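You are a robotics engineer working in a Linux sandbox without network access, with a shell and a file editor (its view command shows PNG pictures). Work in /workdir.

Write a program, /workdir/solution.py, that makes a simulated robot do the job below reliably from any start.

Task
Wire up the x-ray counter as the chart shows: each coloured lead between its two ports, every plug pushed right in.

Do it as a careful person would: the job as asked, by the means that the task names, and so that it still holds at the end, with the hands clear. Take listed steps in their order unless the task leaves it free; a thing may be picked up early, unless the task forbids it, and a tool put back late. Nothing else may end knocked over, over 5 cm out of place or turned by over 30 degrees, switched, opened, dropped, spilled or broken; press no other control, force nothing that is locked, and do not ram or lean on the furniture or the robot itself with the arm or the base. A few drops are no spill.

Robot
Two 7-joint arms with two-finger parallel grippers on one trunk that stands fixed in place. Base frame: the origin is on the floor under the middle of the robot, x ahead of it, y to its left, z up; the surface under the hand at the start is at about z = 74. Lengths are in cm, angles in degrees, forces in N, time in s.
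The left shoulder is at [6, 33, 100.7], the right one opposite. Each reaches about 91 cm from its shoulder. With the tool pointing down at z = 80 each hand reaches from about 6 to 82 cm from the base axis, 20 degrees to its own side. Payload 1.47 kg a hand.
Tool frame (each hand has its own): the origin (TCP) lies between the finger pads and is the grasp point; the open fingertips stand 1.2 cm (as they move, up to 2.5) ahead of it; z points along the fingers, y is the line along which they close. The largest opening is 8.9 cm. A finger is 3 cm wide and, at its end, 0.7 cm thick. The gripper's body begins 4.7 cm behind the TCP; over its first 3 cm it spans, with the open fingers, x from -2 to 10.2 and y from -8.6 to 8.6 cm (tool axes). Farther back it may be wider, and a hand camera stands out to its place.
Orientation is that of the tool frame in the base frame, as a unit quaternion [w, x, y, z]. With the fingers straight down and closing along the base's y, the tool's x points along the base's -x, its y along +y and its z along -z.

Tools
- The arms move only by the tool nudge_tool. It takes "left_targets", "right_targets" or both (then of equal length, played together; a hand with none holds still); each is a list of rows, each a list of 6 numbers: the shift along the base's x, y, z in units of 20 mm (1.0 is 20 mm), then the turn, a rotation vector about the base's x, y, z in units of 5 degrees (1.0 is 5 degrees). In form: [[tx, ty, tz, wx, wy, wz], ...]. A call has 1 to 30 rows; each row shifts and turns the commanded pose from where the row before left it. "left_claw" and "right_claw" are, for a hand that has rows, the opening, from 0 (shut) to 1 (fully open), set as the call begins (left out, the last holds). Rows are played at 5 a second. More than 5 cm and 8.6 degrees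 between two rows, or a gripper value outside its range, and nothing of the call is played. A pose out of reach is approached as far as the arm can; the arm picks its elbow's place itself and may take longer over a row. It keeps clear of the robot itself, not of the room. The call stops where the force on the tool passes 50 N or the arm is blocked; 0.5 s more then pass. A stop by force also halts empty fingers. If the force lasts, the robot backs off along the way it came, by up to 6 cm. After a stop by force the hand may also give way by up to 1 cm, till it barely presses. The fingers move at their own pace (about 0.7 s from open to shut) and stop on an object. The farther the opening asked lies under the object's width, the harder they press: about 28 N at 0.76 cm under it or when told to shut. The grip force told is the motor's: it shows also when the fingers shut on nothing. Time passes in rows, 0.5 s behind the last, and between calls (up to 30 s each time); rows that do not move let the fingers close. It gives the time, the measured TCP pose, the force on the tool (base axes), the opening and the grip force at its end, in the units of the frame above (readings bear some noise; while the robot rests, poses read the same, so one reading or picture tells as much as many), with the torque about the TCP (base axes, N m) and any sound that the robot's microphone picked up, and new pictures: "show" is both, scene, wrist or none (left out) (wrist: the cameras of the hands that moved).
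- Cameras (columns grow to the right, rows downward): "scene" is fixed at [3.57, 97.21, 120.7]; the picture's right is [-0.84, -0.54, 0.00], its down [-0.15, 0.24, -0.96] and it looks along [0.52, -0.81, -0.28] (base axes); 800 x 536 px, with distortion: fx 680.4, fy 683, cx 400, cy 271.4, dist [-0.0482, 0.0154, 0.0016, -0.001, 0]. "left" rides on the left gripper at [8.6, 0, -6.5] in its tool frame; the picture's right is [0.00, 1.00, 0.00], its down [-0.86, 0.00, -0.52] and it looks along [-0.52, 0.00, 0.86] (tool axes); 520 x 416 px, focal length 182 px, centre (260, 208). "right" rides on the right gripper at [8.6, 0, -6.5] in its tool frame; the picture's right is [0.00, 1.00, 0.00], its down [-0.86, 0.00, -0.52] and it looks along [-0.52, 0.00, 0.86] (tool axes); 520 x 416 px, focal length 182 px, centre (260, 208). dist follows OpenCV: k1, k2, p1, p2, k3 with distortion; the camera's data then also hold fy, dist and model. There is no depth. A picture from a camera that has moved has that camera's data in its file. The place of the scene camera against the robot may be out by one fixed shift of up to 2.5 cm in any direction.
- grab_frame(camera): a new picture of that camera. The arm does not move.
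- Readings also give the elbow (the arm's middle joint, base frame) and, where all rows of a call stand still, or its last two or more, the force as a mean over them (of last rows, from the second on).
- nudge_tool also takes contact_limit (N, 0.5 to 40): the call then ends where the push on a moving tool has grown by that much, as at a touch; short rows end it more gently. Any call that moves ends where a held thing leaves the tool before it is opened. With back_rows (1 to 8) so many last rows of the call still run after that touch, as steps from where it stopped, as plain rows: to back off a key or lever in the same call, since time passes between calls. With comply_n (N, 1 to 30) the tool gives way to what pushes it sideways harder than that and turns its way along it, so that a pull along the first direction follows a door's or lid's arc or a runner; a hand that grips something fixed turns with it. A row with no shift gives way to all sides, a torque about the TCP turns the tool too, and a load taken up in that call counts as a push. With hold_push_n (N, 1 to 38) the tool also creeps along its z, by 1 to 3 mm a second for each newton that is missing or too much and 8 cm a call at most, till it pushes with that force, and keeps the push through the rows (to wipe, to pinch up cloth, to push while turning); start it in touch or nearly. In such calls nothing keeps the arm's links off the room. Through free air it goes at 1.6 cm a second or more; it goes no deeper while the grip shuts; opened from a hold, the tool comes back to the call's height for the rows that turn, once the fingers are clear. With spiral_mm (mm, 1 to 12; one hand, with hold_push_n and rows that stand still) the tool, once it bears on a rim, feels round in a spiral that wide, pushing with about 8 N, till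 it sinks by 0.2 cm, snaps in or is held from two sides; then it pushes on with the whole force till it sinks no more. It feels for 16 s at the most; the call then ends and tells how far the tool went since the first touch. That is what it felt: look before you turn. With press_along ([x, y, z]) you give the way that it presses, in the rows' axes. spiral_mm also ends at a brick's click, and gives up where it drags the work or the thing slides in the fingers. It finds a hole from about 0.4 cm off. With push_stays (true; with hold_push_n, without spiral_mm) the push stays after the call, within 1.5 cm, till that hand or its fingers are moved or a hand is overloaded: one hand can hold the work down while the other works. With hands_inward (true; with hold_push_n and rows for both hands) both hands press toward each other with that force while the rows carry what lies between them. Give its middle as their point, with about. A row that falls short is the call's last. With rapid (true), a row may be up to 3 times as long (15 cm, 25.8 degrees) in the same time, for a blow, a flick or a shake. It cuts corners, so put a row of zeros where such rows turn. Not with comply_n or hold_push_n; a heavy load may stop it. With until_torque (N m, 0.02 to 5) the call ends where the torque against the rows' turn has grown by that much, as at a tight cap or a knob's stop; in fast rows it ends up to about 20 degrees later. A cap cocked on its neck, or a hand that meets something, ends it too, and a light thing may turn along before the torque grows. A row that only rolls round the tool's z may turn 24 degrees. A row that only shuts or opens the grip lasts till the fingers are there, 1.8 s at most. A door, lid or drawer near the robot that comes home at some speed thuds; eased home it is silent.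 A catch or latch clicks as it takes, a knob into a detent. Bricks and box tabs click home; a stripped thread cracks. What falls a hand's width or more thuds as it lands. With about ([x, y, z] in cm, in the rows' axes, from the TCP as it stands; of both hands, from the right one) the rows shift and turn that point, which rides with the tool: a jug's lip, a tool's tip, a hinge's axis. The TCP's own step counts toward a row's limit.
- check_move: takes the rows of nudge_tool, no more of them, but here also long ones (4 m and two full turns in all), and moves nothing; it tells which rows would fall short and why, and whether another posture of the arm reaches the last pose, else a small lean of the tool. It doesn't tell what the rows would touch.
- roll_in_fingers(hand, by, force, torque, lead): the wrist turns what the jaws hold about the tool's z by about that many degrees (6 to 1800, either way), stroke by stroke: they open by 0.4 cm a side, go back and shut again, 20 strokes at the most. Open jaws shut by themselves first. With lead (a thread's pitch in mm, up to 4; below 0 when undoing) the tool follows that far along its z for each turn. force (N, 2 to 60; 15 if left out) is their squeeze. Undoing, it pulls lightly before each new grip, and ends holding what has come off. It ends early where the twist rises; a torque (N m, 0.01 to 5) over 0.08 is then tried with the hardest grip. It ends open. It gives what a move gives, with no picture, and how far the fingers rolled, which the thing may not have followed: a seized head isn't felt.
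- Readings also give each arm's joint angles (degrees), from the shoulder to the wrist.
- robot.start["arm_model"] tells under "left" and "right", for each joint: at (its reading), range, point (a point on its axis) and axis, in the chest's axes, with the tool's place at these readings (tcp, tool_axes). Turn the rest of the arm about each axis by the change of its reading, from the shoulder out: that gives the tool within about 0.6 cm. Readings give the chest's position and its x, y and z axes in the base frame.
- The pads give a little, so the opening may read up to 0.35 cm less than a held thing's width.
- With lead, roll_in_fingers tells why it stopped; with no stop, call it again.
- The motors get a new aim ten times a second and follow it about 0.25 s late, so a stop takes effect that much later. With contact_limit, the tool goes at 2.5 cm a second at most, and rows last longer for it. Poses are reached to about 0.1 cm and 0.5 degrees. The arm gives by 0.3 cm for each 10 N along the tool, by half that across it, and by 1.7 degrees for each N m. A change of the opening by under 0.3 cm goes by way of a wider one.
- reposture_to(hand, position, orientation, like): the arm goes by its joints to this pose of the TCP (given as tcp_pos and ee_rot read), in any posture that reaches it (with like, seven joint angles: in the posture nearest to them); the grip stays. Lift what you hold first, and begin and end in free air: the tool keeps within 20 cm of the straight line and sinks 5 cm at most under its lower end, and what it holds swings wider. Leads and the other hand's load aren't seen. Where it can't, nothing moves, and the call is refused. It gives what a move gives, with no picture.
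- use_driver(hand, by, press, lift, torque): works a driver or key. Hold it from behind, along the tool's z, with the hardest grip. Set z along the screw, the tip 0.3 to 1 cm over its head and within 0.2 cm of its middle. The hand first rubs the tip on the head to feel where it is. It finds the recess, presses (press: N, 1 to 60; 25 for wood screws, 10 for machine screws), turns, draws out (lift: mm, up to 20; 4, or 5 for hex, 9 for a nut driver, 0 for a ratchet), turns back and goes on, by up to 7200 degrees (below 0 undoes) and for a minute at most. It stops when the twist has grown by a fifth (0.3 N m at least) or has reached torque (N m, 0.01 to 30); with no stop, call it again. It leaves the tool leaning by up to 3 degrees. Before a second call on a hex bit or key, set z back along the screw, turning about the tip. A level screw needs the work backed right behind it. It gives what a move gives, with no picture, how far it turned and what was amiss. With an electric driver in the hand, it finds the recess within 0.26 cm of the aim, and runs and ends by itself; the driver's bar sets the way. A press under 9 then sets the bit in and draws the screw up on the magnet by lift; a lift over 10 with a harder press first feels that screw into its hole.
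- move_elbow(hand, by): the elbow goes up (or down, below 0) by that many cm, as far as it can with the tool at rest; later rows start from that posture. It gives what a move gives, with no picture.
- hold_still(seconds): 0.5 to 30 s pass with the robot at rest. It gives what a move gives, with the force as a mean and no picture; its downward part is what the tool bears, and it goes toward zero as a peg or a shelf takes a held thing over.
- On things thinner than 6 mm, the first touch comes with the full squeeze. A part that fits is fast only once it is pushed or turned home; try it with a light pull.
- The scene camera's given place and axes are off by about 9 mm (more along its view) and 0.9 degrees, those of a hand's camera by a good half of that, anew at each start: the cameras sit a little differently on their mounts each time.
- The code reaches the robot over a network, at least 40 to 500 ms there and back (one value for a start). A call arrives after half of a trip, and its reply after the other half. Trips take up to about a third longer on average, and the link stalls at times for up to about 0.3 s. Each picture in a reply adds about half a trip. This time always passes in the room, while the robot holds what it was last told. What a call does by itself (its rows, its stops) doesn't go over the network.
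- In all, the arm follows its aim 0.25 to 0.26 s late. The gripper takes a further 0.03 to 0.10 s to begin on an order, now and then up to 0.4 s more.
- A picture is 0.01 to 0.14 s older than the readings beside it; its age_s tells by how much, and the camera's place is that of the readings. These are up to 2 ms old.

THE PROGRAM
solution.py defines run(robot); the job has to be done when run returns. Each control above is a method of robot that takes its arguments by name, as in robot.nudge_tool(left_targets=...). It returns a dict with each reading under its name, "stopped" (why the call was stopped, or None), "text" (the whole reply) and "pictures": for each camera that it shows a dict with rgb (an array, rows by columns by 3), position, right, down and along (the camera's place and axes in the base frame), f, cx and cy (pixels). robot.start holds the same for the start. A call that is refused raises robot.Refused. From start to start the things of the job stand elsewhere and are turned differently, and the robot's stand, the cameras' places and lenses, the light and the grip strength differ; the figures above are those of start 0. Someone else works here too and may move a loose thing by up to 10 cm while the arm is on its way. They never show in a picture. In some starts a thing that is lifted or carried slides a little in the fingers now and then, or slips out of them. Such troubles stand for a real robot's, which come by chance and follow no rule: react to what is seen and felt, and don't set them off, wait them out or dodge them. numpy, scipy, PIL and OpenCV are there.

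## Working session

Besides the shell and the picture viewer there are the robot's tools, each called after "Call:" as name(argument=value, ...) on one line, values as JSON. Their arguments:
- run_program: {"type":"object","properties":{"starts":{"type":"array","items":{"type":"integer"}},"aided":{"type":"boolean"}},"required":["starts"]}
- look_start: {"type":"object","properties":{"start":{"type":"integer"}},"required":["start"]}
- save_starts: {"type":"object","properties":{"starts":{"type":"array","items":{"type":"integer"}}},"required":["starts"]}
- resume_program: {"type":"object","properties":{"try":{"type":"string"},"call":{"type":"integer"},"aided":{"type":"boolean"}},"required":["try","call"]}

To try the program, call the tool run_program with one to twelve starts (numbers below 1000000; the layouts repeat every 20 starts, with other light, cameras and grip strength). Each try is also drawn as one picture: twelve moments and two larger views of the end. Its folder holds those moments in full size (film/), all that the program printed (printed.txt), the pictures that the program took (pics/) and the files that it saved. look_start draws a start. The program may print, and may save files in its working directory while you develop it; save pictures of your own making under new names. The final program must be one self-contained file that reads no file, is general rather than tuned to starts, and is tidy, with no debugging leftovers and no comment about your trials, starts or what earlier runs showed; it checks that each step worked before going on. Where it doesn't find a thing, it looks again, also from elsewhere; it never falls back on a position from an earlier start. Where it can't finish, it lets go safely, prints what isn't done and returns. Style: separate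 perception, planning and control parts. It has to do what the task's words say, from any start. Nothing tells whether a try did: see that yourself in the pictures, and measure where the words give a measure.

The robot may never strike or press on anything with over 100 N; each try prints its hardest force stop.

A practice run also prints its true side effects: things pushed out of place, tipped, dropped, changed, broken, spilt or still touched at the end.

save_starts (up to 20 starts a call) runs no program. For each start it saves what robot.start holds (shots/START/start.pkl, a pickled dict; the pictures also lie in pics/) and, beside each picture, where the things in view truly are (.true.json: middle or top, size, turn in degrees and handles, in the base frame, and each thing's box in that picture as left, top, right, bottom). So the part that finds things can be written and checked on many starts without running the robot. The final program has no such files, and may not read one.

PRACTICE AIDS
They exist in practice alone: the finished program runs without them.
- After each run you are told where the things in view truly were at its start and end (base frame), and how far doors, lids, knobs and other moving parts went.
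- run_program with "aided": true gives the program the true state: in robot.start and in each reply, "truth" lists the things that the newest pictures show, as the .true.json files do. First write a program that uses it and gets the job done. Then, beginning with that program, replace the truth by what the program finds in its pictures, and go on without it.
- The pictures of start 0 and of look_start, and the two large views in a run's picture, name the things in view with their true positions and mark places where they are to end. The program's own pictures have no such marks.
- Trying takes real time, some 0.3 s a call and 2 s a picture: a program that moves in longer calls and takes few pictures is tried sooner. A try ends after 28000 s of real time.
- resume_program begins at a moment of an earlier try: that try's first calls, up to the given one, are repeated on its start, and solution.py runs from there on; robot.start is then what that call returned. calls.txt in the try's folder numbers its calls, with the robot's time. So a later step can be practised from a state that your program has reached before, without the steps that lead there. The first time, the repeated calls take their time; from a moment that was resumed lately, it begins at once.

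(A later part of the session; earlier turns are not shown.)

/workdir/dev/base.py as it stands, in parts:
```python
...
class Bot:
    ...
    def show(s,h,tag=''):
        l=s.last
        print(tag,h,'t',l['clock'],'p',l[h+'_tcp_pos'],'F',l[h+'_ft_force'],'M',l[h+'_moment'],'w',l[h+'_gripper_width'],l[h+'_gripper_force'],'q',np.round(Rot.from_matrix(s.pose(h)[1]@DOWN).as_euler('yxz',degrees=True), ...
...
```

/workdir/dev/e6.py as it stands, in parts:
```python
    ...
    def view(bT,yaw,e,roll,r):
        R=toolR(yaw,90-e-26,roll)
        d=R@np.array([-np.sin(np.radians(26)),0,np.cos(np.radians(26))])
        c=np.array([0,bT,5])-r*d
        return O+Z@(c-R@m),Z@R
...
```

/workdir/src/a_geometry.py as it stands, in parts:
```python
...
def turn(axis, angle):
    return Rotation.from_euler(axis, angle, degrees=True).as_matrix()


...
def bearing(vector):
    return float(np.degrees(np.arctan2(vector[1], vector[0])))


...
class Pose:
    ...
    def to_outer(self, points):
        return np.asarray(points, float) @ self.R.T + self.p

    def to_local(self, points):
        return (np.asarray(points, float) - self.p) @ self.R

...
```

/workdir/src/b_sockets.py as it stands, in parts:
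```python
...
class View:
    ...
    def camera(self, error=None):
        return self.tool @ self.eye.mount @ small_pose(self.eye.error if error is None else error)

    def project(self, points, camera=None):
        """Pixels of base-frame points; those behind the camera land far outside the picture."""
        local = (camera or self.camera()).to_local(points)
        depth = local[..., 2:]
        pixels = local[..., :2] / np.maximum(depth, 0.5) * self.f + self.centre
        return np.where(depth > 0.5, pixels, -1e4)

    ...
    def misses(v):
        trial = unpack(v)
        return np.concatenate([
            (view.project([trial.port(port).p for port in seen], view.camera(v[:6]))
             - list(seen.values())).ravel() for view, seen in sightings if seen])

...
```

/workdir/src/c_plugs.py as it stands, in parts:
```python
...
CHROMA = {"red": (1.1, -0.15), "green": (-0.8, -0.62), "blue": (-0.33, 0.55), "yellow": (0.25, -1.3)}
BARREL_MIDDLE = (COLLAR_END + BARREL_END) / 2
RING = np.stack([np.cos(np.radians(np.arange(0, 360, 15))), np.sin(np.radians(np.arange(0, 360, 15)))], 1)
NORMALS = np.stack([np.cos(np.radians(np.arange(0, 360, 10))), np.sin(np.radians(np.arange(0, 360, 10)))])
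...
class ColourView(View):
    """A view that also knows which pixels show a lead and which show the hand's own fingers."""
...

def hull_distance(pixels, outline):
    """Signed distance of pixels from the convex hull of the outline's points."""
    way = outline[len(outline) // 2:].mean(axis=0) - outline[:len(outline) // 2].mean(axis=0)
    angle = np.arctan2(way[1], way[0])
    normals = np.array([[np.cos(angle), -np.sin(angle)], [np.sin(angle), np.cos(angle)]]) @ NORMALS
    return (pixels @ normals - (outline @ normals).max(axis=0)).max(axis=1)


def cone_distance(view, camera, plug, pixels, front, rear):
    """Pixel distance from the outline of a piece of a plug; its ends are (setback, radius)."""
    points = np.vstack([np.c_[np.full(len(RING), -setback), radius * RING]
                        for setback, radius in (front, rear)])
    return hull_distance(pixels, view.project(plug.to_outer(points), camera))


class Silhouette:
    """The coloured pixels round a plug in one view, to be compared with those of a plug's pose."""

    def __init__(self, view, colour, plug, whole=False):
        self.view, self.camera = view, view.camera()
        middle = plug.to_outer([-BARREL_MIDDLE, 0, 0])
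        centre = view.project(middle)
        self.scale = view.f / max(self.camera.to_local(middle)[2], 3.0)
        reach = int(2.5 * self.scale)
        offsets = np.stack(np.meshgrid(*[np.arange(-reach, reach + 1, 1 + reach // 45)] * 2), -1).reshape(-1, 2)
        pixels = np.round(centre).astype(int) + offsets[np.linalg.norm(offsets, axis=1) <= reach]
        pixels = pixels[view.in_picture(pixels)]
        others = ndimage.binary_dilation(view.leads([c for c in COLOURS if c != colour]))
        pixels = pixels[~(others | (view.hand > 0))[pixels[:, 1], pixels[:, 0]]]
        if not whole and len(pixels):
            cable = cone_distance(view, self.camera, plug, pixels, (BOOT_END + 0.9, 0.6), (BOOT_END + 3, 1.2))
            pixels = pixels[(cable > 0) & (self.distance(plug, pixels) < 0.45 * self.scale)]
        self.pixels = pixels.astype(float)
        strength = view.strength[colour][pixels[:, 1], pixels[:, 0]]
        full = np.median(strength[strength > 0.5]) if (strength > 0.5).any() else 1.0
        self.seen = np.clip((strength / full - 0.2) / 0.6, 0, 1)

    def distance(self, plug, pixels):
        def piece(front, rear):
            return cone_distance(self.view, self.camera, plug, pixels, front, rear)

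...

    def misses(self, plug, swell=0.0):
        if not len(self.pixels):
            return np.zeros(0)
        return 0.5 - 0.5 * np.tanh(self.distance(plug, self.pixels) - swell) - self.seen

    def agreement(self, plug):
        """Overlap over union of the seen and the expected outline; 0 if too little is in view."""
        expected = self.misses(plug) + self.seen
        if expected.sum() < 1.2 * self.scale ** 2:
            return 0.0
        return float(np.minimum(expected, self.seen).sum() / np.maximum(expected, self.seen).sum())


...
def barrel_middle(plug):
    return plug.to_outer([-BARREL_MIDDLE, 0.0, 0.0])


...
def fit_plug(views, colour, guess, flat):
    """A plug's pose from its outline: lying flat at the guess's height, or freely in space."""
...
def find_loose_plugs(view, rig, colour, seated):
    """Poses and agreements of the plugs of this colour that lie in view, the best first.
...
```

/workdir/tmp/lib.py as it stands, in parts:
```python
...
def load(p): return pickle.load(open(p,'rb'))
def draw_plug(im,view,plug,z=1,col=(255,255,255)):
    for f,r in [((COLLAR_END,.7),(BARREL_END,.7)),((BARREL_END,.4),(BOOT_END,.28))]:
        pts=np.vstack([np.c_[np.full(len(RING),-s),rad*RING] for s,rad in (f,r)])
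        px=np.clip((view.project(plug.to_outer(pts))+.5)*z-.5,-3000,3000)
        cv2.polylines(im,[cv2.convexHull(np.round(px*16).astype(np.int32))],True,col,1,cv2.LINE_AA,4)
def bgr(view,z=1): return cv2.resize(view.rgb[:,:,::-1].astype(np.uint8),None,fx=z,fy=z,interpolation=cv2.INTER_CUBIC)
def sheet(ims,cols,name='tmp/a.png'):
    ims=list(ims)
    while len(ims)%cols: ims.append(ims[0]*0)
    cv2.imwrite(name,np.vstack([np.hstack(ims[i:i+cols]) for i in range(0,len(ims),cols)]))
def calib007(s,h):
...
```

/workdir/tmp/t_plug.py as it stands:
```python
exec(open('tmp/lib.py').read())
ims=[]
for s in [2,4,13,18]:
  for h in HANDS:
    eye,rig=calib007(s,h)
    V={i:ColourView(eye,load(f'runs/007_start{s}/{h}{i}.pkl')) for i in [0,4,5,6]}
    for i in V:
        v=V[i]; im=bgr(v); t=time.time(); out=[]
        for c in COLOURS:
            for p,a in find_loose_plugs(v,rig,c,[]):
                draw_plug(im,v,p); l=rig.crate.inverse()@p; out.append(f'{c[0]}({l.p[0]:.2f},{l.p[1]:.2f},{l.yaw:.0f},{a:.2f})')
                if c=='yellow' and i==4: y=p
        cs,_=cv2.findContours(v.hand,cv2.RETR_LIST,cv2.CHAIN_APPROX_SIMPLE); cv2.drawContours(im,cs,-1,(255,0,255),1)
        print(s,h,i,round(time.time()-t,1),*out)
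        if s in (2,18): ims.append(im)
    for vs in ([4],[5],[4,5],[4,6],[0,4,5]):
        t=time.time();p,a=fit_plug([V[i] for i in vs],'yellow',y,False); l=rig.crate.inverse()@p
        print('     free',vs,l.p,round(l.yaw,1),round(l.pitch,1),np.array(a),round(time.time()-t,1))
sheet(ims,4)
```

View /workdir/tmp/a.png

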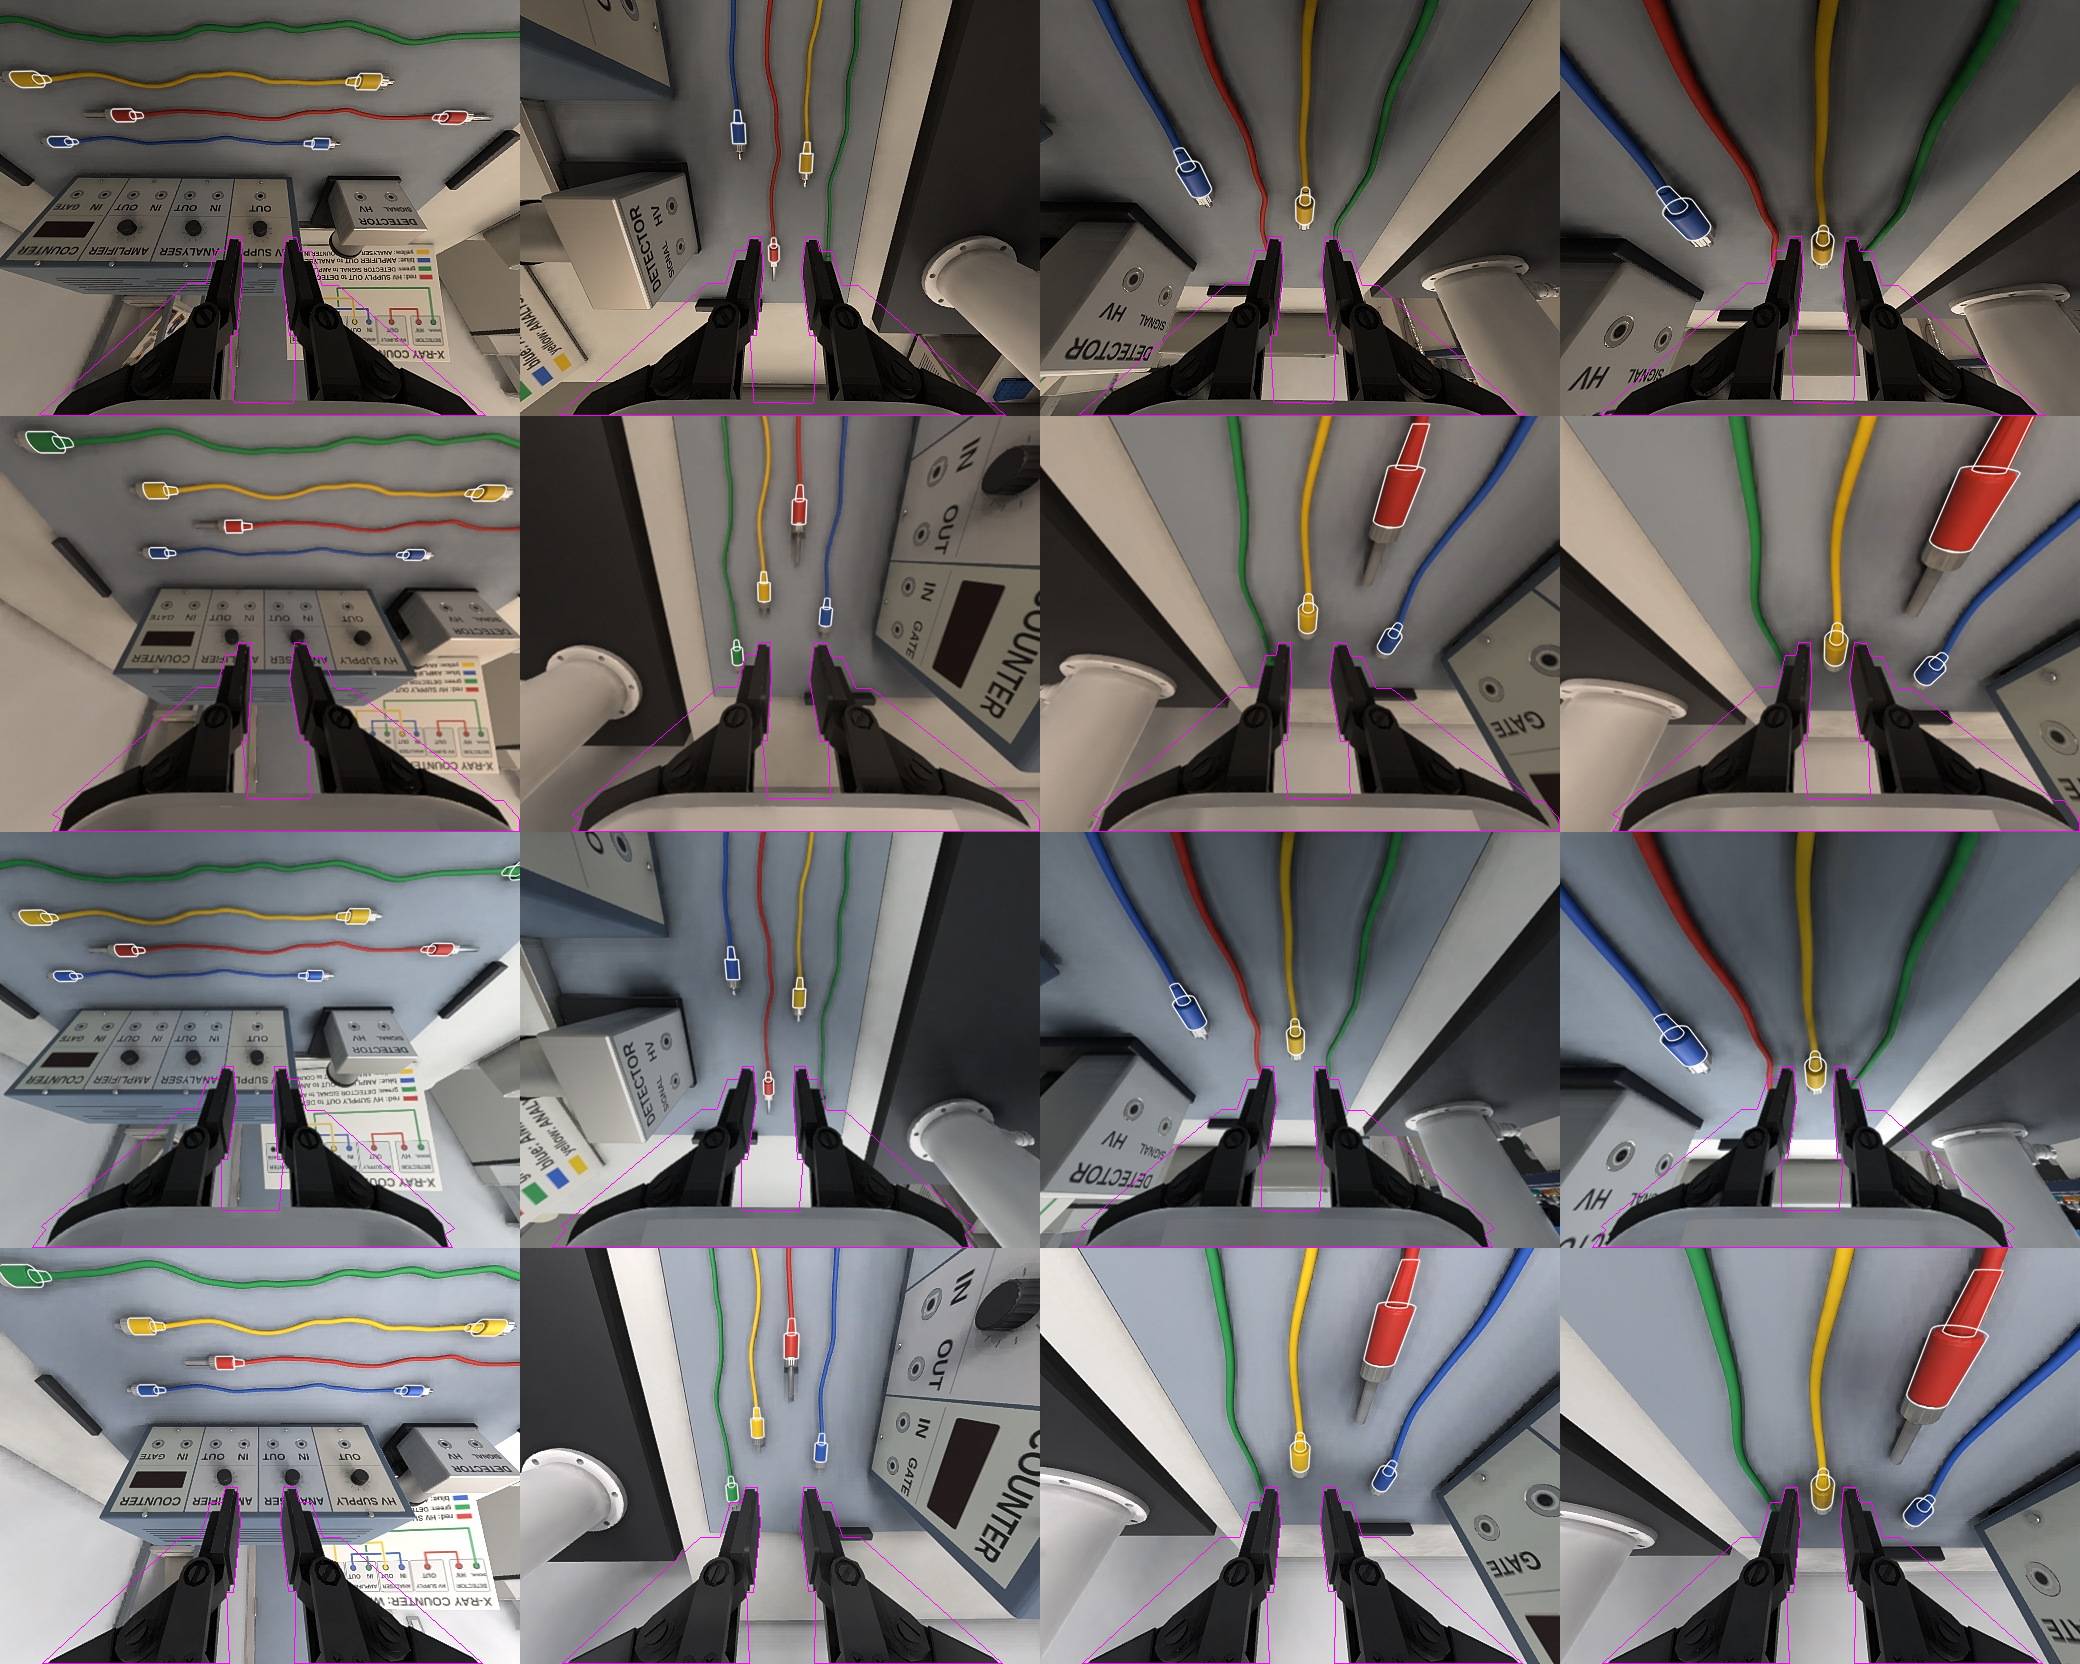

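```bash
cd /workdir; cat > tmp/t_dim.py <<'E'
exec(open('tmp/lib.py').read())
items=[]; ims=[]
for s in [2,4,13,18]:
  for h in HANDS:
    eye,rig=calib007(s,h)
    V={i:ColourView(eye,load(f'runs/007_start{s}/{h}{i}.pkl')) for i in [4,5,6]}
    for c in ['red','blue','yellow']:
        f=find_loose_plugs(V[4],rig,c,[])
        for p,a in f:
            vs=[v for v in V.values() if Silhouette(v,c,p).agreement(p)>0.7]
            p=fit_plug(vs,c,p,True)[0]
            items.append((s,h,c,p,[Silhouette(v,c,p) for v in vs]))
            if s in(2,18) and h=='right':
                v=V[6]; z=6; im=bgr(v,z); st=cv2.resize(np.clip(v.strength[c]*200,0,255).astype(np.uint8),None,fx=z,fy=z,interpolation=0); st=cv2.cvtColor(st,8)
                for I in (im,st):
                    draw_plug(I,v,p,z,(255,0,255)); u,w=(v.project(barrel_middle(p))*z).astype(int); I=cv2.copyMakeBorder(I,300,300,300,300,0); ims.append(I[w:w+600,u+140:u+460])
sheet(ims,6)
pickle.dump(items,open('tmp/items.pkl','wb'))
g=globals()
def setd(x):
    g['PLUG_RADIUS']=x[0]; g['COLLAR_END']=x[1]; g['BARREL_END']=3.6-x[1]; g['BOOT_END']=x[2]; g['BOOT_RADII']=(x[3],x[4]); g['CABLE_RADIUS']=x[5]
for c in ['red','blue','yellow']:
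    def cost(x):
        setd(x); return np.concatenate([sh.misses(p,x[6]) for s,h,cc,p,S in items if cc==c for sh in S])
    r=least_squares(cost,[.7,.8,4,.4,.28,.225,0],diff_step=1e-3,x_scale=[.1]*6+[1]); print(c,np.round(r.x,3).tolist(),r.cost)
E
python tmp/t_dim.py
```

```text
red [0.631, 0.825, 3.804, 0.392, 0.277, 0.238, 0.152] 62.6525567387373
blue [0.644, 0.857, 4.007, 0.395, 0.266, 0.208, 0.12] 138.63407956801265
yellow [0.599, 0.836, 3.983, 0.355, 0.266, 0.172, 0.319] 79.8546675625077
```

View /workdir/tmp/a.png

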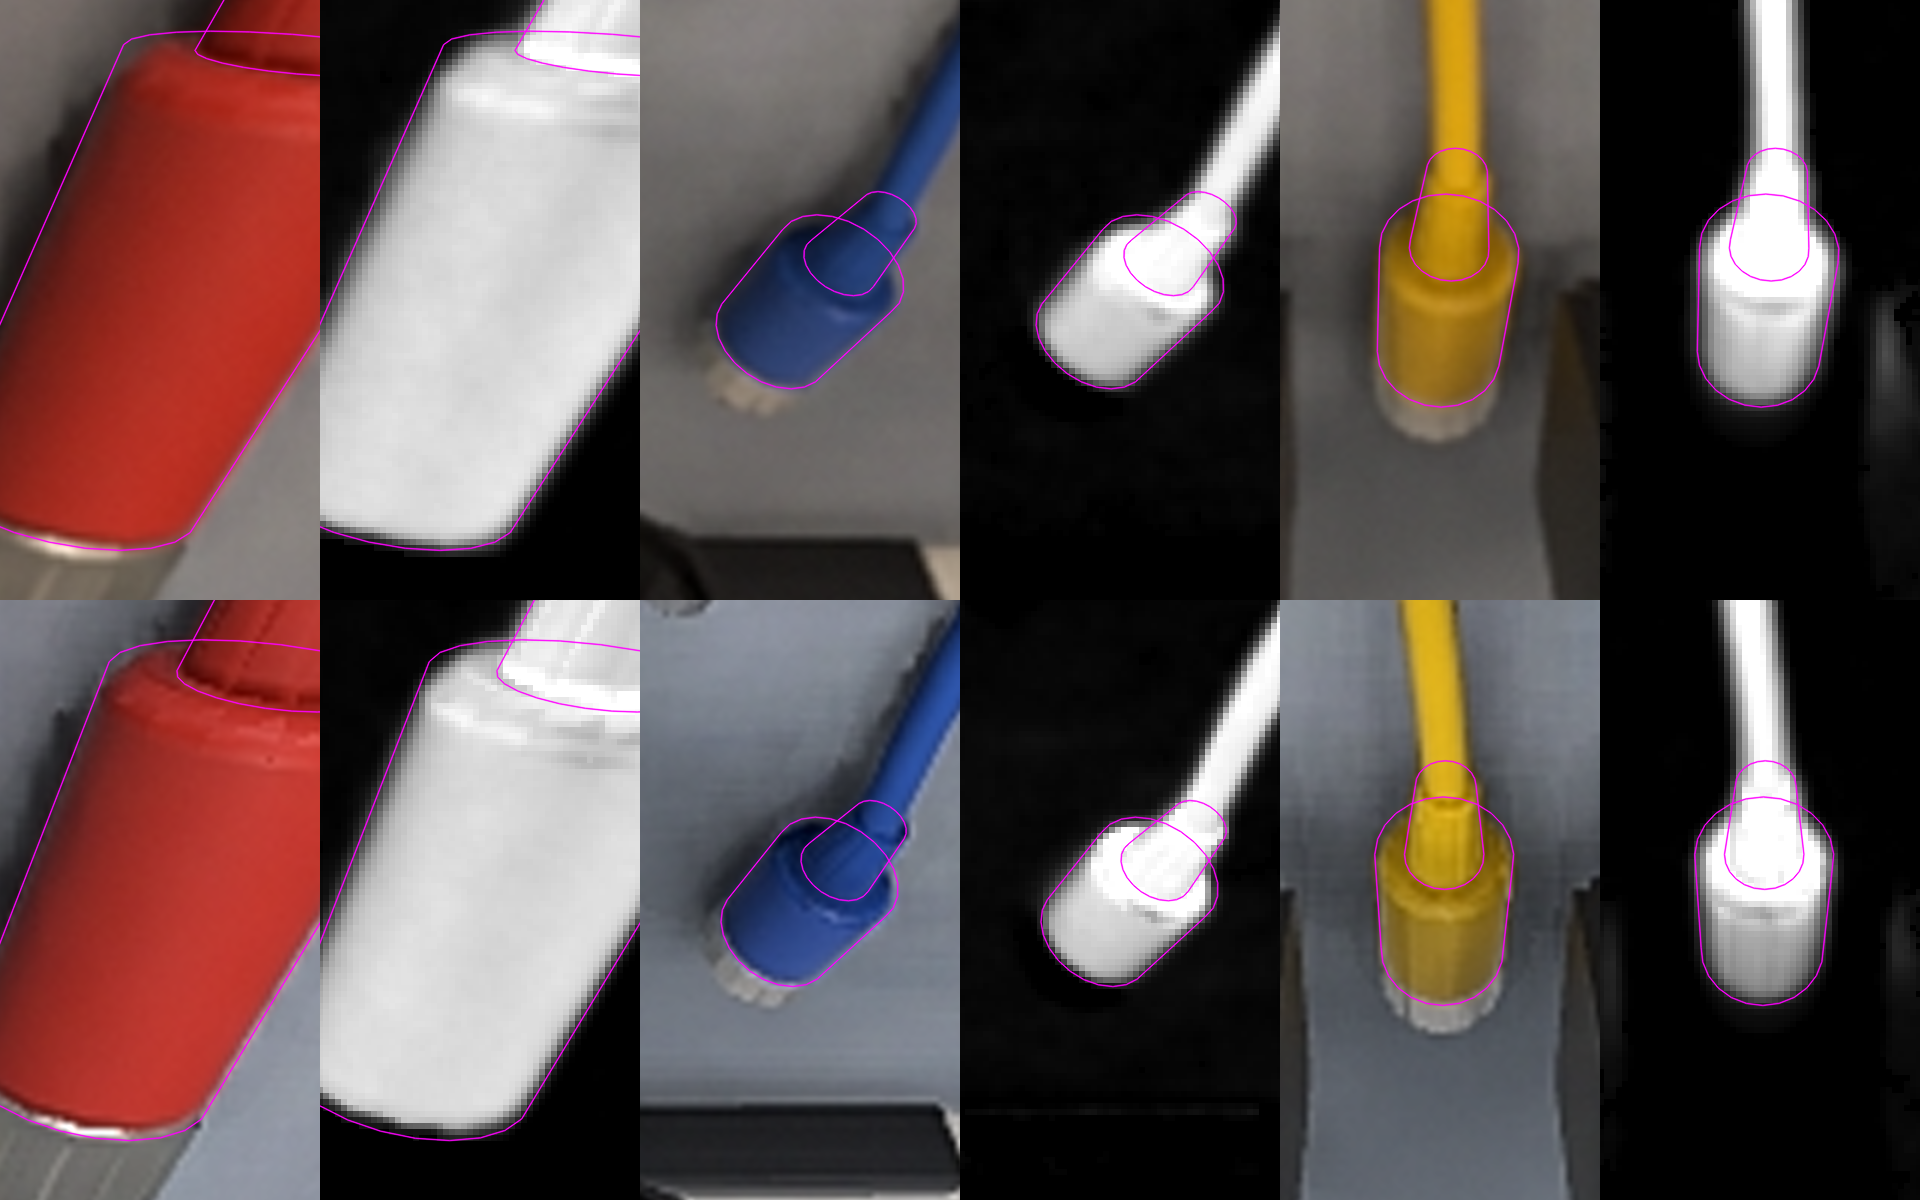

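```bash
cd /workdir; python - <<'E'
s=open('src/c_plugs.py').read()
a=s.index('def hull_distance'); b=s.index('class Silhouette')
s=s[:a]+'''def piece_distance(view, camera, plug, pixels, profile):
    """Signed pixel distance from the outline of a convex piece; `profile` lists (setback, radius)."""
    points = np.vstack([np.c_[np.full(len(RING), -setback), radius * RING] for setback, radius in profile])
    outline = view.project(plug.to_outer(points), camera)
    way = outline[-len(RING):].mean(axis=0) - outline[:len(RING)].mean(axis=0)
    normals = turn("z", bearing(way))[:2, :2] @ NORMALS
    return (pixels @ normals - (outline @ normals).max(axis=0)).max(axis=1)


'''+s[b:]
s=s.replace('''cable = cone_distance(view, self.camera, plug, pixels, (BOOT_END + 0.9, 0.6), (BOOT_END + 3, 1.2))''','''cable = piece_distance(view, self.camera, plug, pixels, CABLE_SWING)''')
a=s.index('        def piece(front, rear):'); b=s.index('    def misses(self')
s=s[:a]+'''        def piece(profile):
            return piece_distance(self.view, self.camera, plug, pixels, profile)

        distance = np.min([piece(profile) for profile in COLOURED_PIECES], axis=0)
        if plug.to_local(self.camera.p)[0] > -COLLAR_END:
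            distance = np.maximum(distance, -piece(COLLAR))
        return distance

'''+s[b:]
s=s.replace('''BARREL_MIDDLE =''','''# Profiles (distance behind the shoulder, radius) of a plug's barrel, boot and cable as they show.
COLOURED_PIECES = (((0.8, 0.66), (2.65, 0.66), (2.8, 0.55)),
                   ((2.8, 0.4), (4.0, 0.28)),
                   ((4.0, 0.22), (6.5, 0.22)))
COLLAR = ((0.0, 0.62), (0.8, 0.62))
CABLE_SWING = ((4.9, 0.6), (7.0, 1.2))
BARREL_MIDDLE =''',1)
s=s.replace('(strength / full - 0.2) / 0.6','(strength / full - 0.15) / 0.5')
open('src/c_plugs.py','w').write(s)
s=open('tmp/t_dim.py').read()
s=s[:s.index('def setd')]+'''def setd(x):
    g['COLOURED_PIECES']=(((x[1],x[0]),(x[2]-.15,x[0]),(x[2],x[3])),((2.8,x[4]),(3.95,x[5])),((3.95,x[6]),(6.5,x[6])))
for c in ['red','blue','yellow',None]:
    its=[it for it in items if c in (None,it[2])]
    def cost(x):
        setd(x); return np.concatenate([sh.misses(p,x[7]) for s,h,cc,p,S in its for sh in S])
    r=least_squares(cost,[.66,.8,2.8,.55,.4,.28,.22,0.01],diff_step=1e-3,x_scale=[.1]*7+[1]); print(c,np.round(r.x,3).tolist(),r.cost)
'''
open('tmp/t_dim.py','w').write(s)
E
python tmp/t_dim.py;  python tmp/t_plug.py | grep -E 'free \[(4, 5|4, 6|5)\]'
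```

```text
red [0.642, 0.791, 2.818, 0.525, 0.393, 0.263, 0.24, 0.324] 52.081273608441904
blue [0.66, 0.809, 2.789, 0.564, 0.404, 0.281, 0.208, 0.242] 87.30552462467958
yellow [0.62, 0.789, 2.83, 0.435, 0.372, 0.282, 0.185, 0.461] 70.23656758737667
None [0.645, 0.796, 2.815, 0.526, 0.395, 0.284, 0.204, 0.291] 222.2202619659456
     free [5] [-13.51  25.92   0.65] 90.0 3.7 [0.92] 0.2
     free [4, 5] [-13.5   25.77   0.69] 90.0 1.1 [0.87 0.92] 0.4
     free [4, 6] [-13.5   25.78   0.67] 89.9 1.9 [0.87 0.93] 0.4
     free [5] [-13.45 -13.65   0.81] -89.8 2.8 [0.93] 0.3
     free [4, 5] [-13.45 -13.75   0.63] -89.9 -0.5 [0.92 0.95] 0.3
     free [4, 6] [-13.43 -13.72   0.64] -89.7 -1.1 [0.91 0.94] 0.3
     free [5] [-13.5   25.99   0.59] 90.3 5.5 [0.93] 0.2
     free [4, 5] [-13.5   25.76   0.63] 90.4 -0.7 [0.89 0.93] 0.3
     free [4, 6] [-13.49  25.78   0.65] 90.0 1.1 [0.88 0.92] 0.3
     free [5] [-13.43 -13.7    0.83] -89.7 1.8 [0.94] 0.1
     free [4, 5] [-13.44 -13.78   0.73] -89.8 1.0 [0.9  0.94] 0.3
     free [4, 6] [-13.46 -13.78   0.71] -90.2 0.4 [0.9  0.93] 0.3
     free [5] [-13.52  25.92   0.73] 90.5 7.9 [0.94] 0.2
     free [4, 5] [-13.51  25.72   0.71] 90.1 1.2 [0.88 0.93] 0.3
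     free [4, 6] [-13.51  25.72   0.72] 90.4 2.1 [0.88 0.93] 0.3
     free [5] [-13.43 -13.76   0.76] -90.1 1.8 [0.94] 0.3
     free [4, 5] [-13.44 -13.8    0.67] -90.2 -0.4 [0.9  0.94] 0.4
     free [4, 6] [-13.44 -13.8    0.63] -90.2 -0.3 [0.9  0.93] 0.3
     free [5] [-13.53  26.08   0.59] 90.7 6.8 [0.93] 0.2
     free [4, 5] [-13.52  25.75   0.69] 90.1 0.2 [0.89 0.93] 0.3
     free [4, 6] [-13.52  25.75   0.69] 90.0 0.5 [0.88 0.93] 0.3
     free [5] [-13.47 -13.63   0.87] -89.9 2.7 [0.93] 0.3
     free [4, 5] [-13.47 -13.8    0.69] -89.8 1.7 [0.91 0.95] 0.3
     free [4, 6] [-13.47 -13.79   0.58] -90.1 -0.5 [0.91 0.94] 0.3
```

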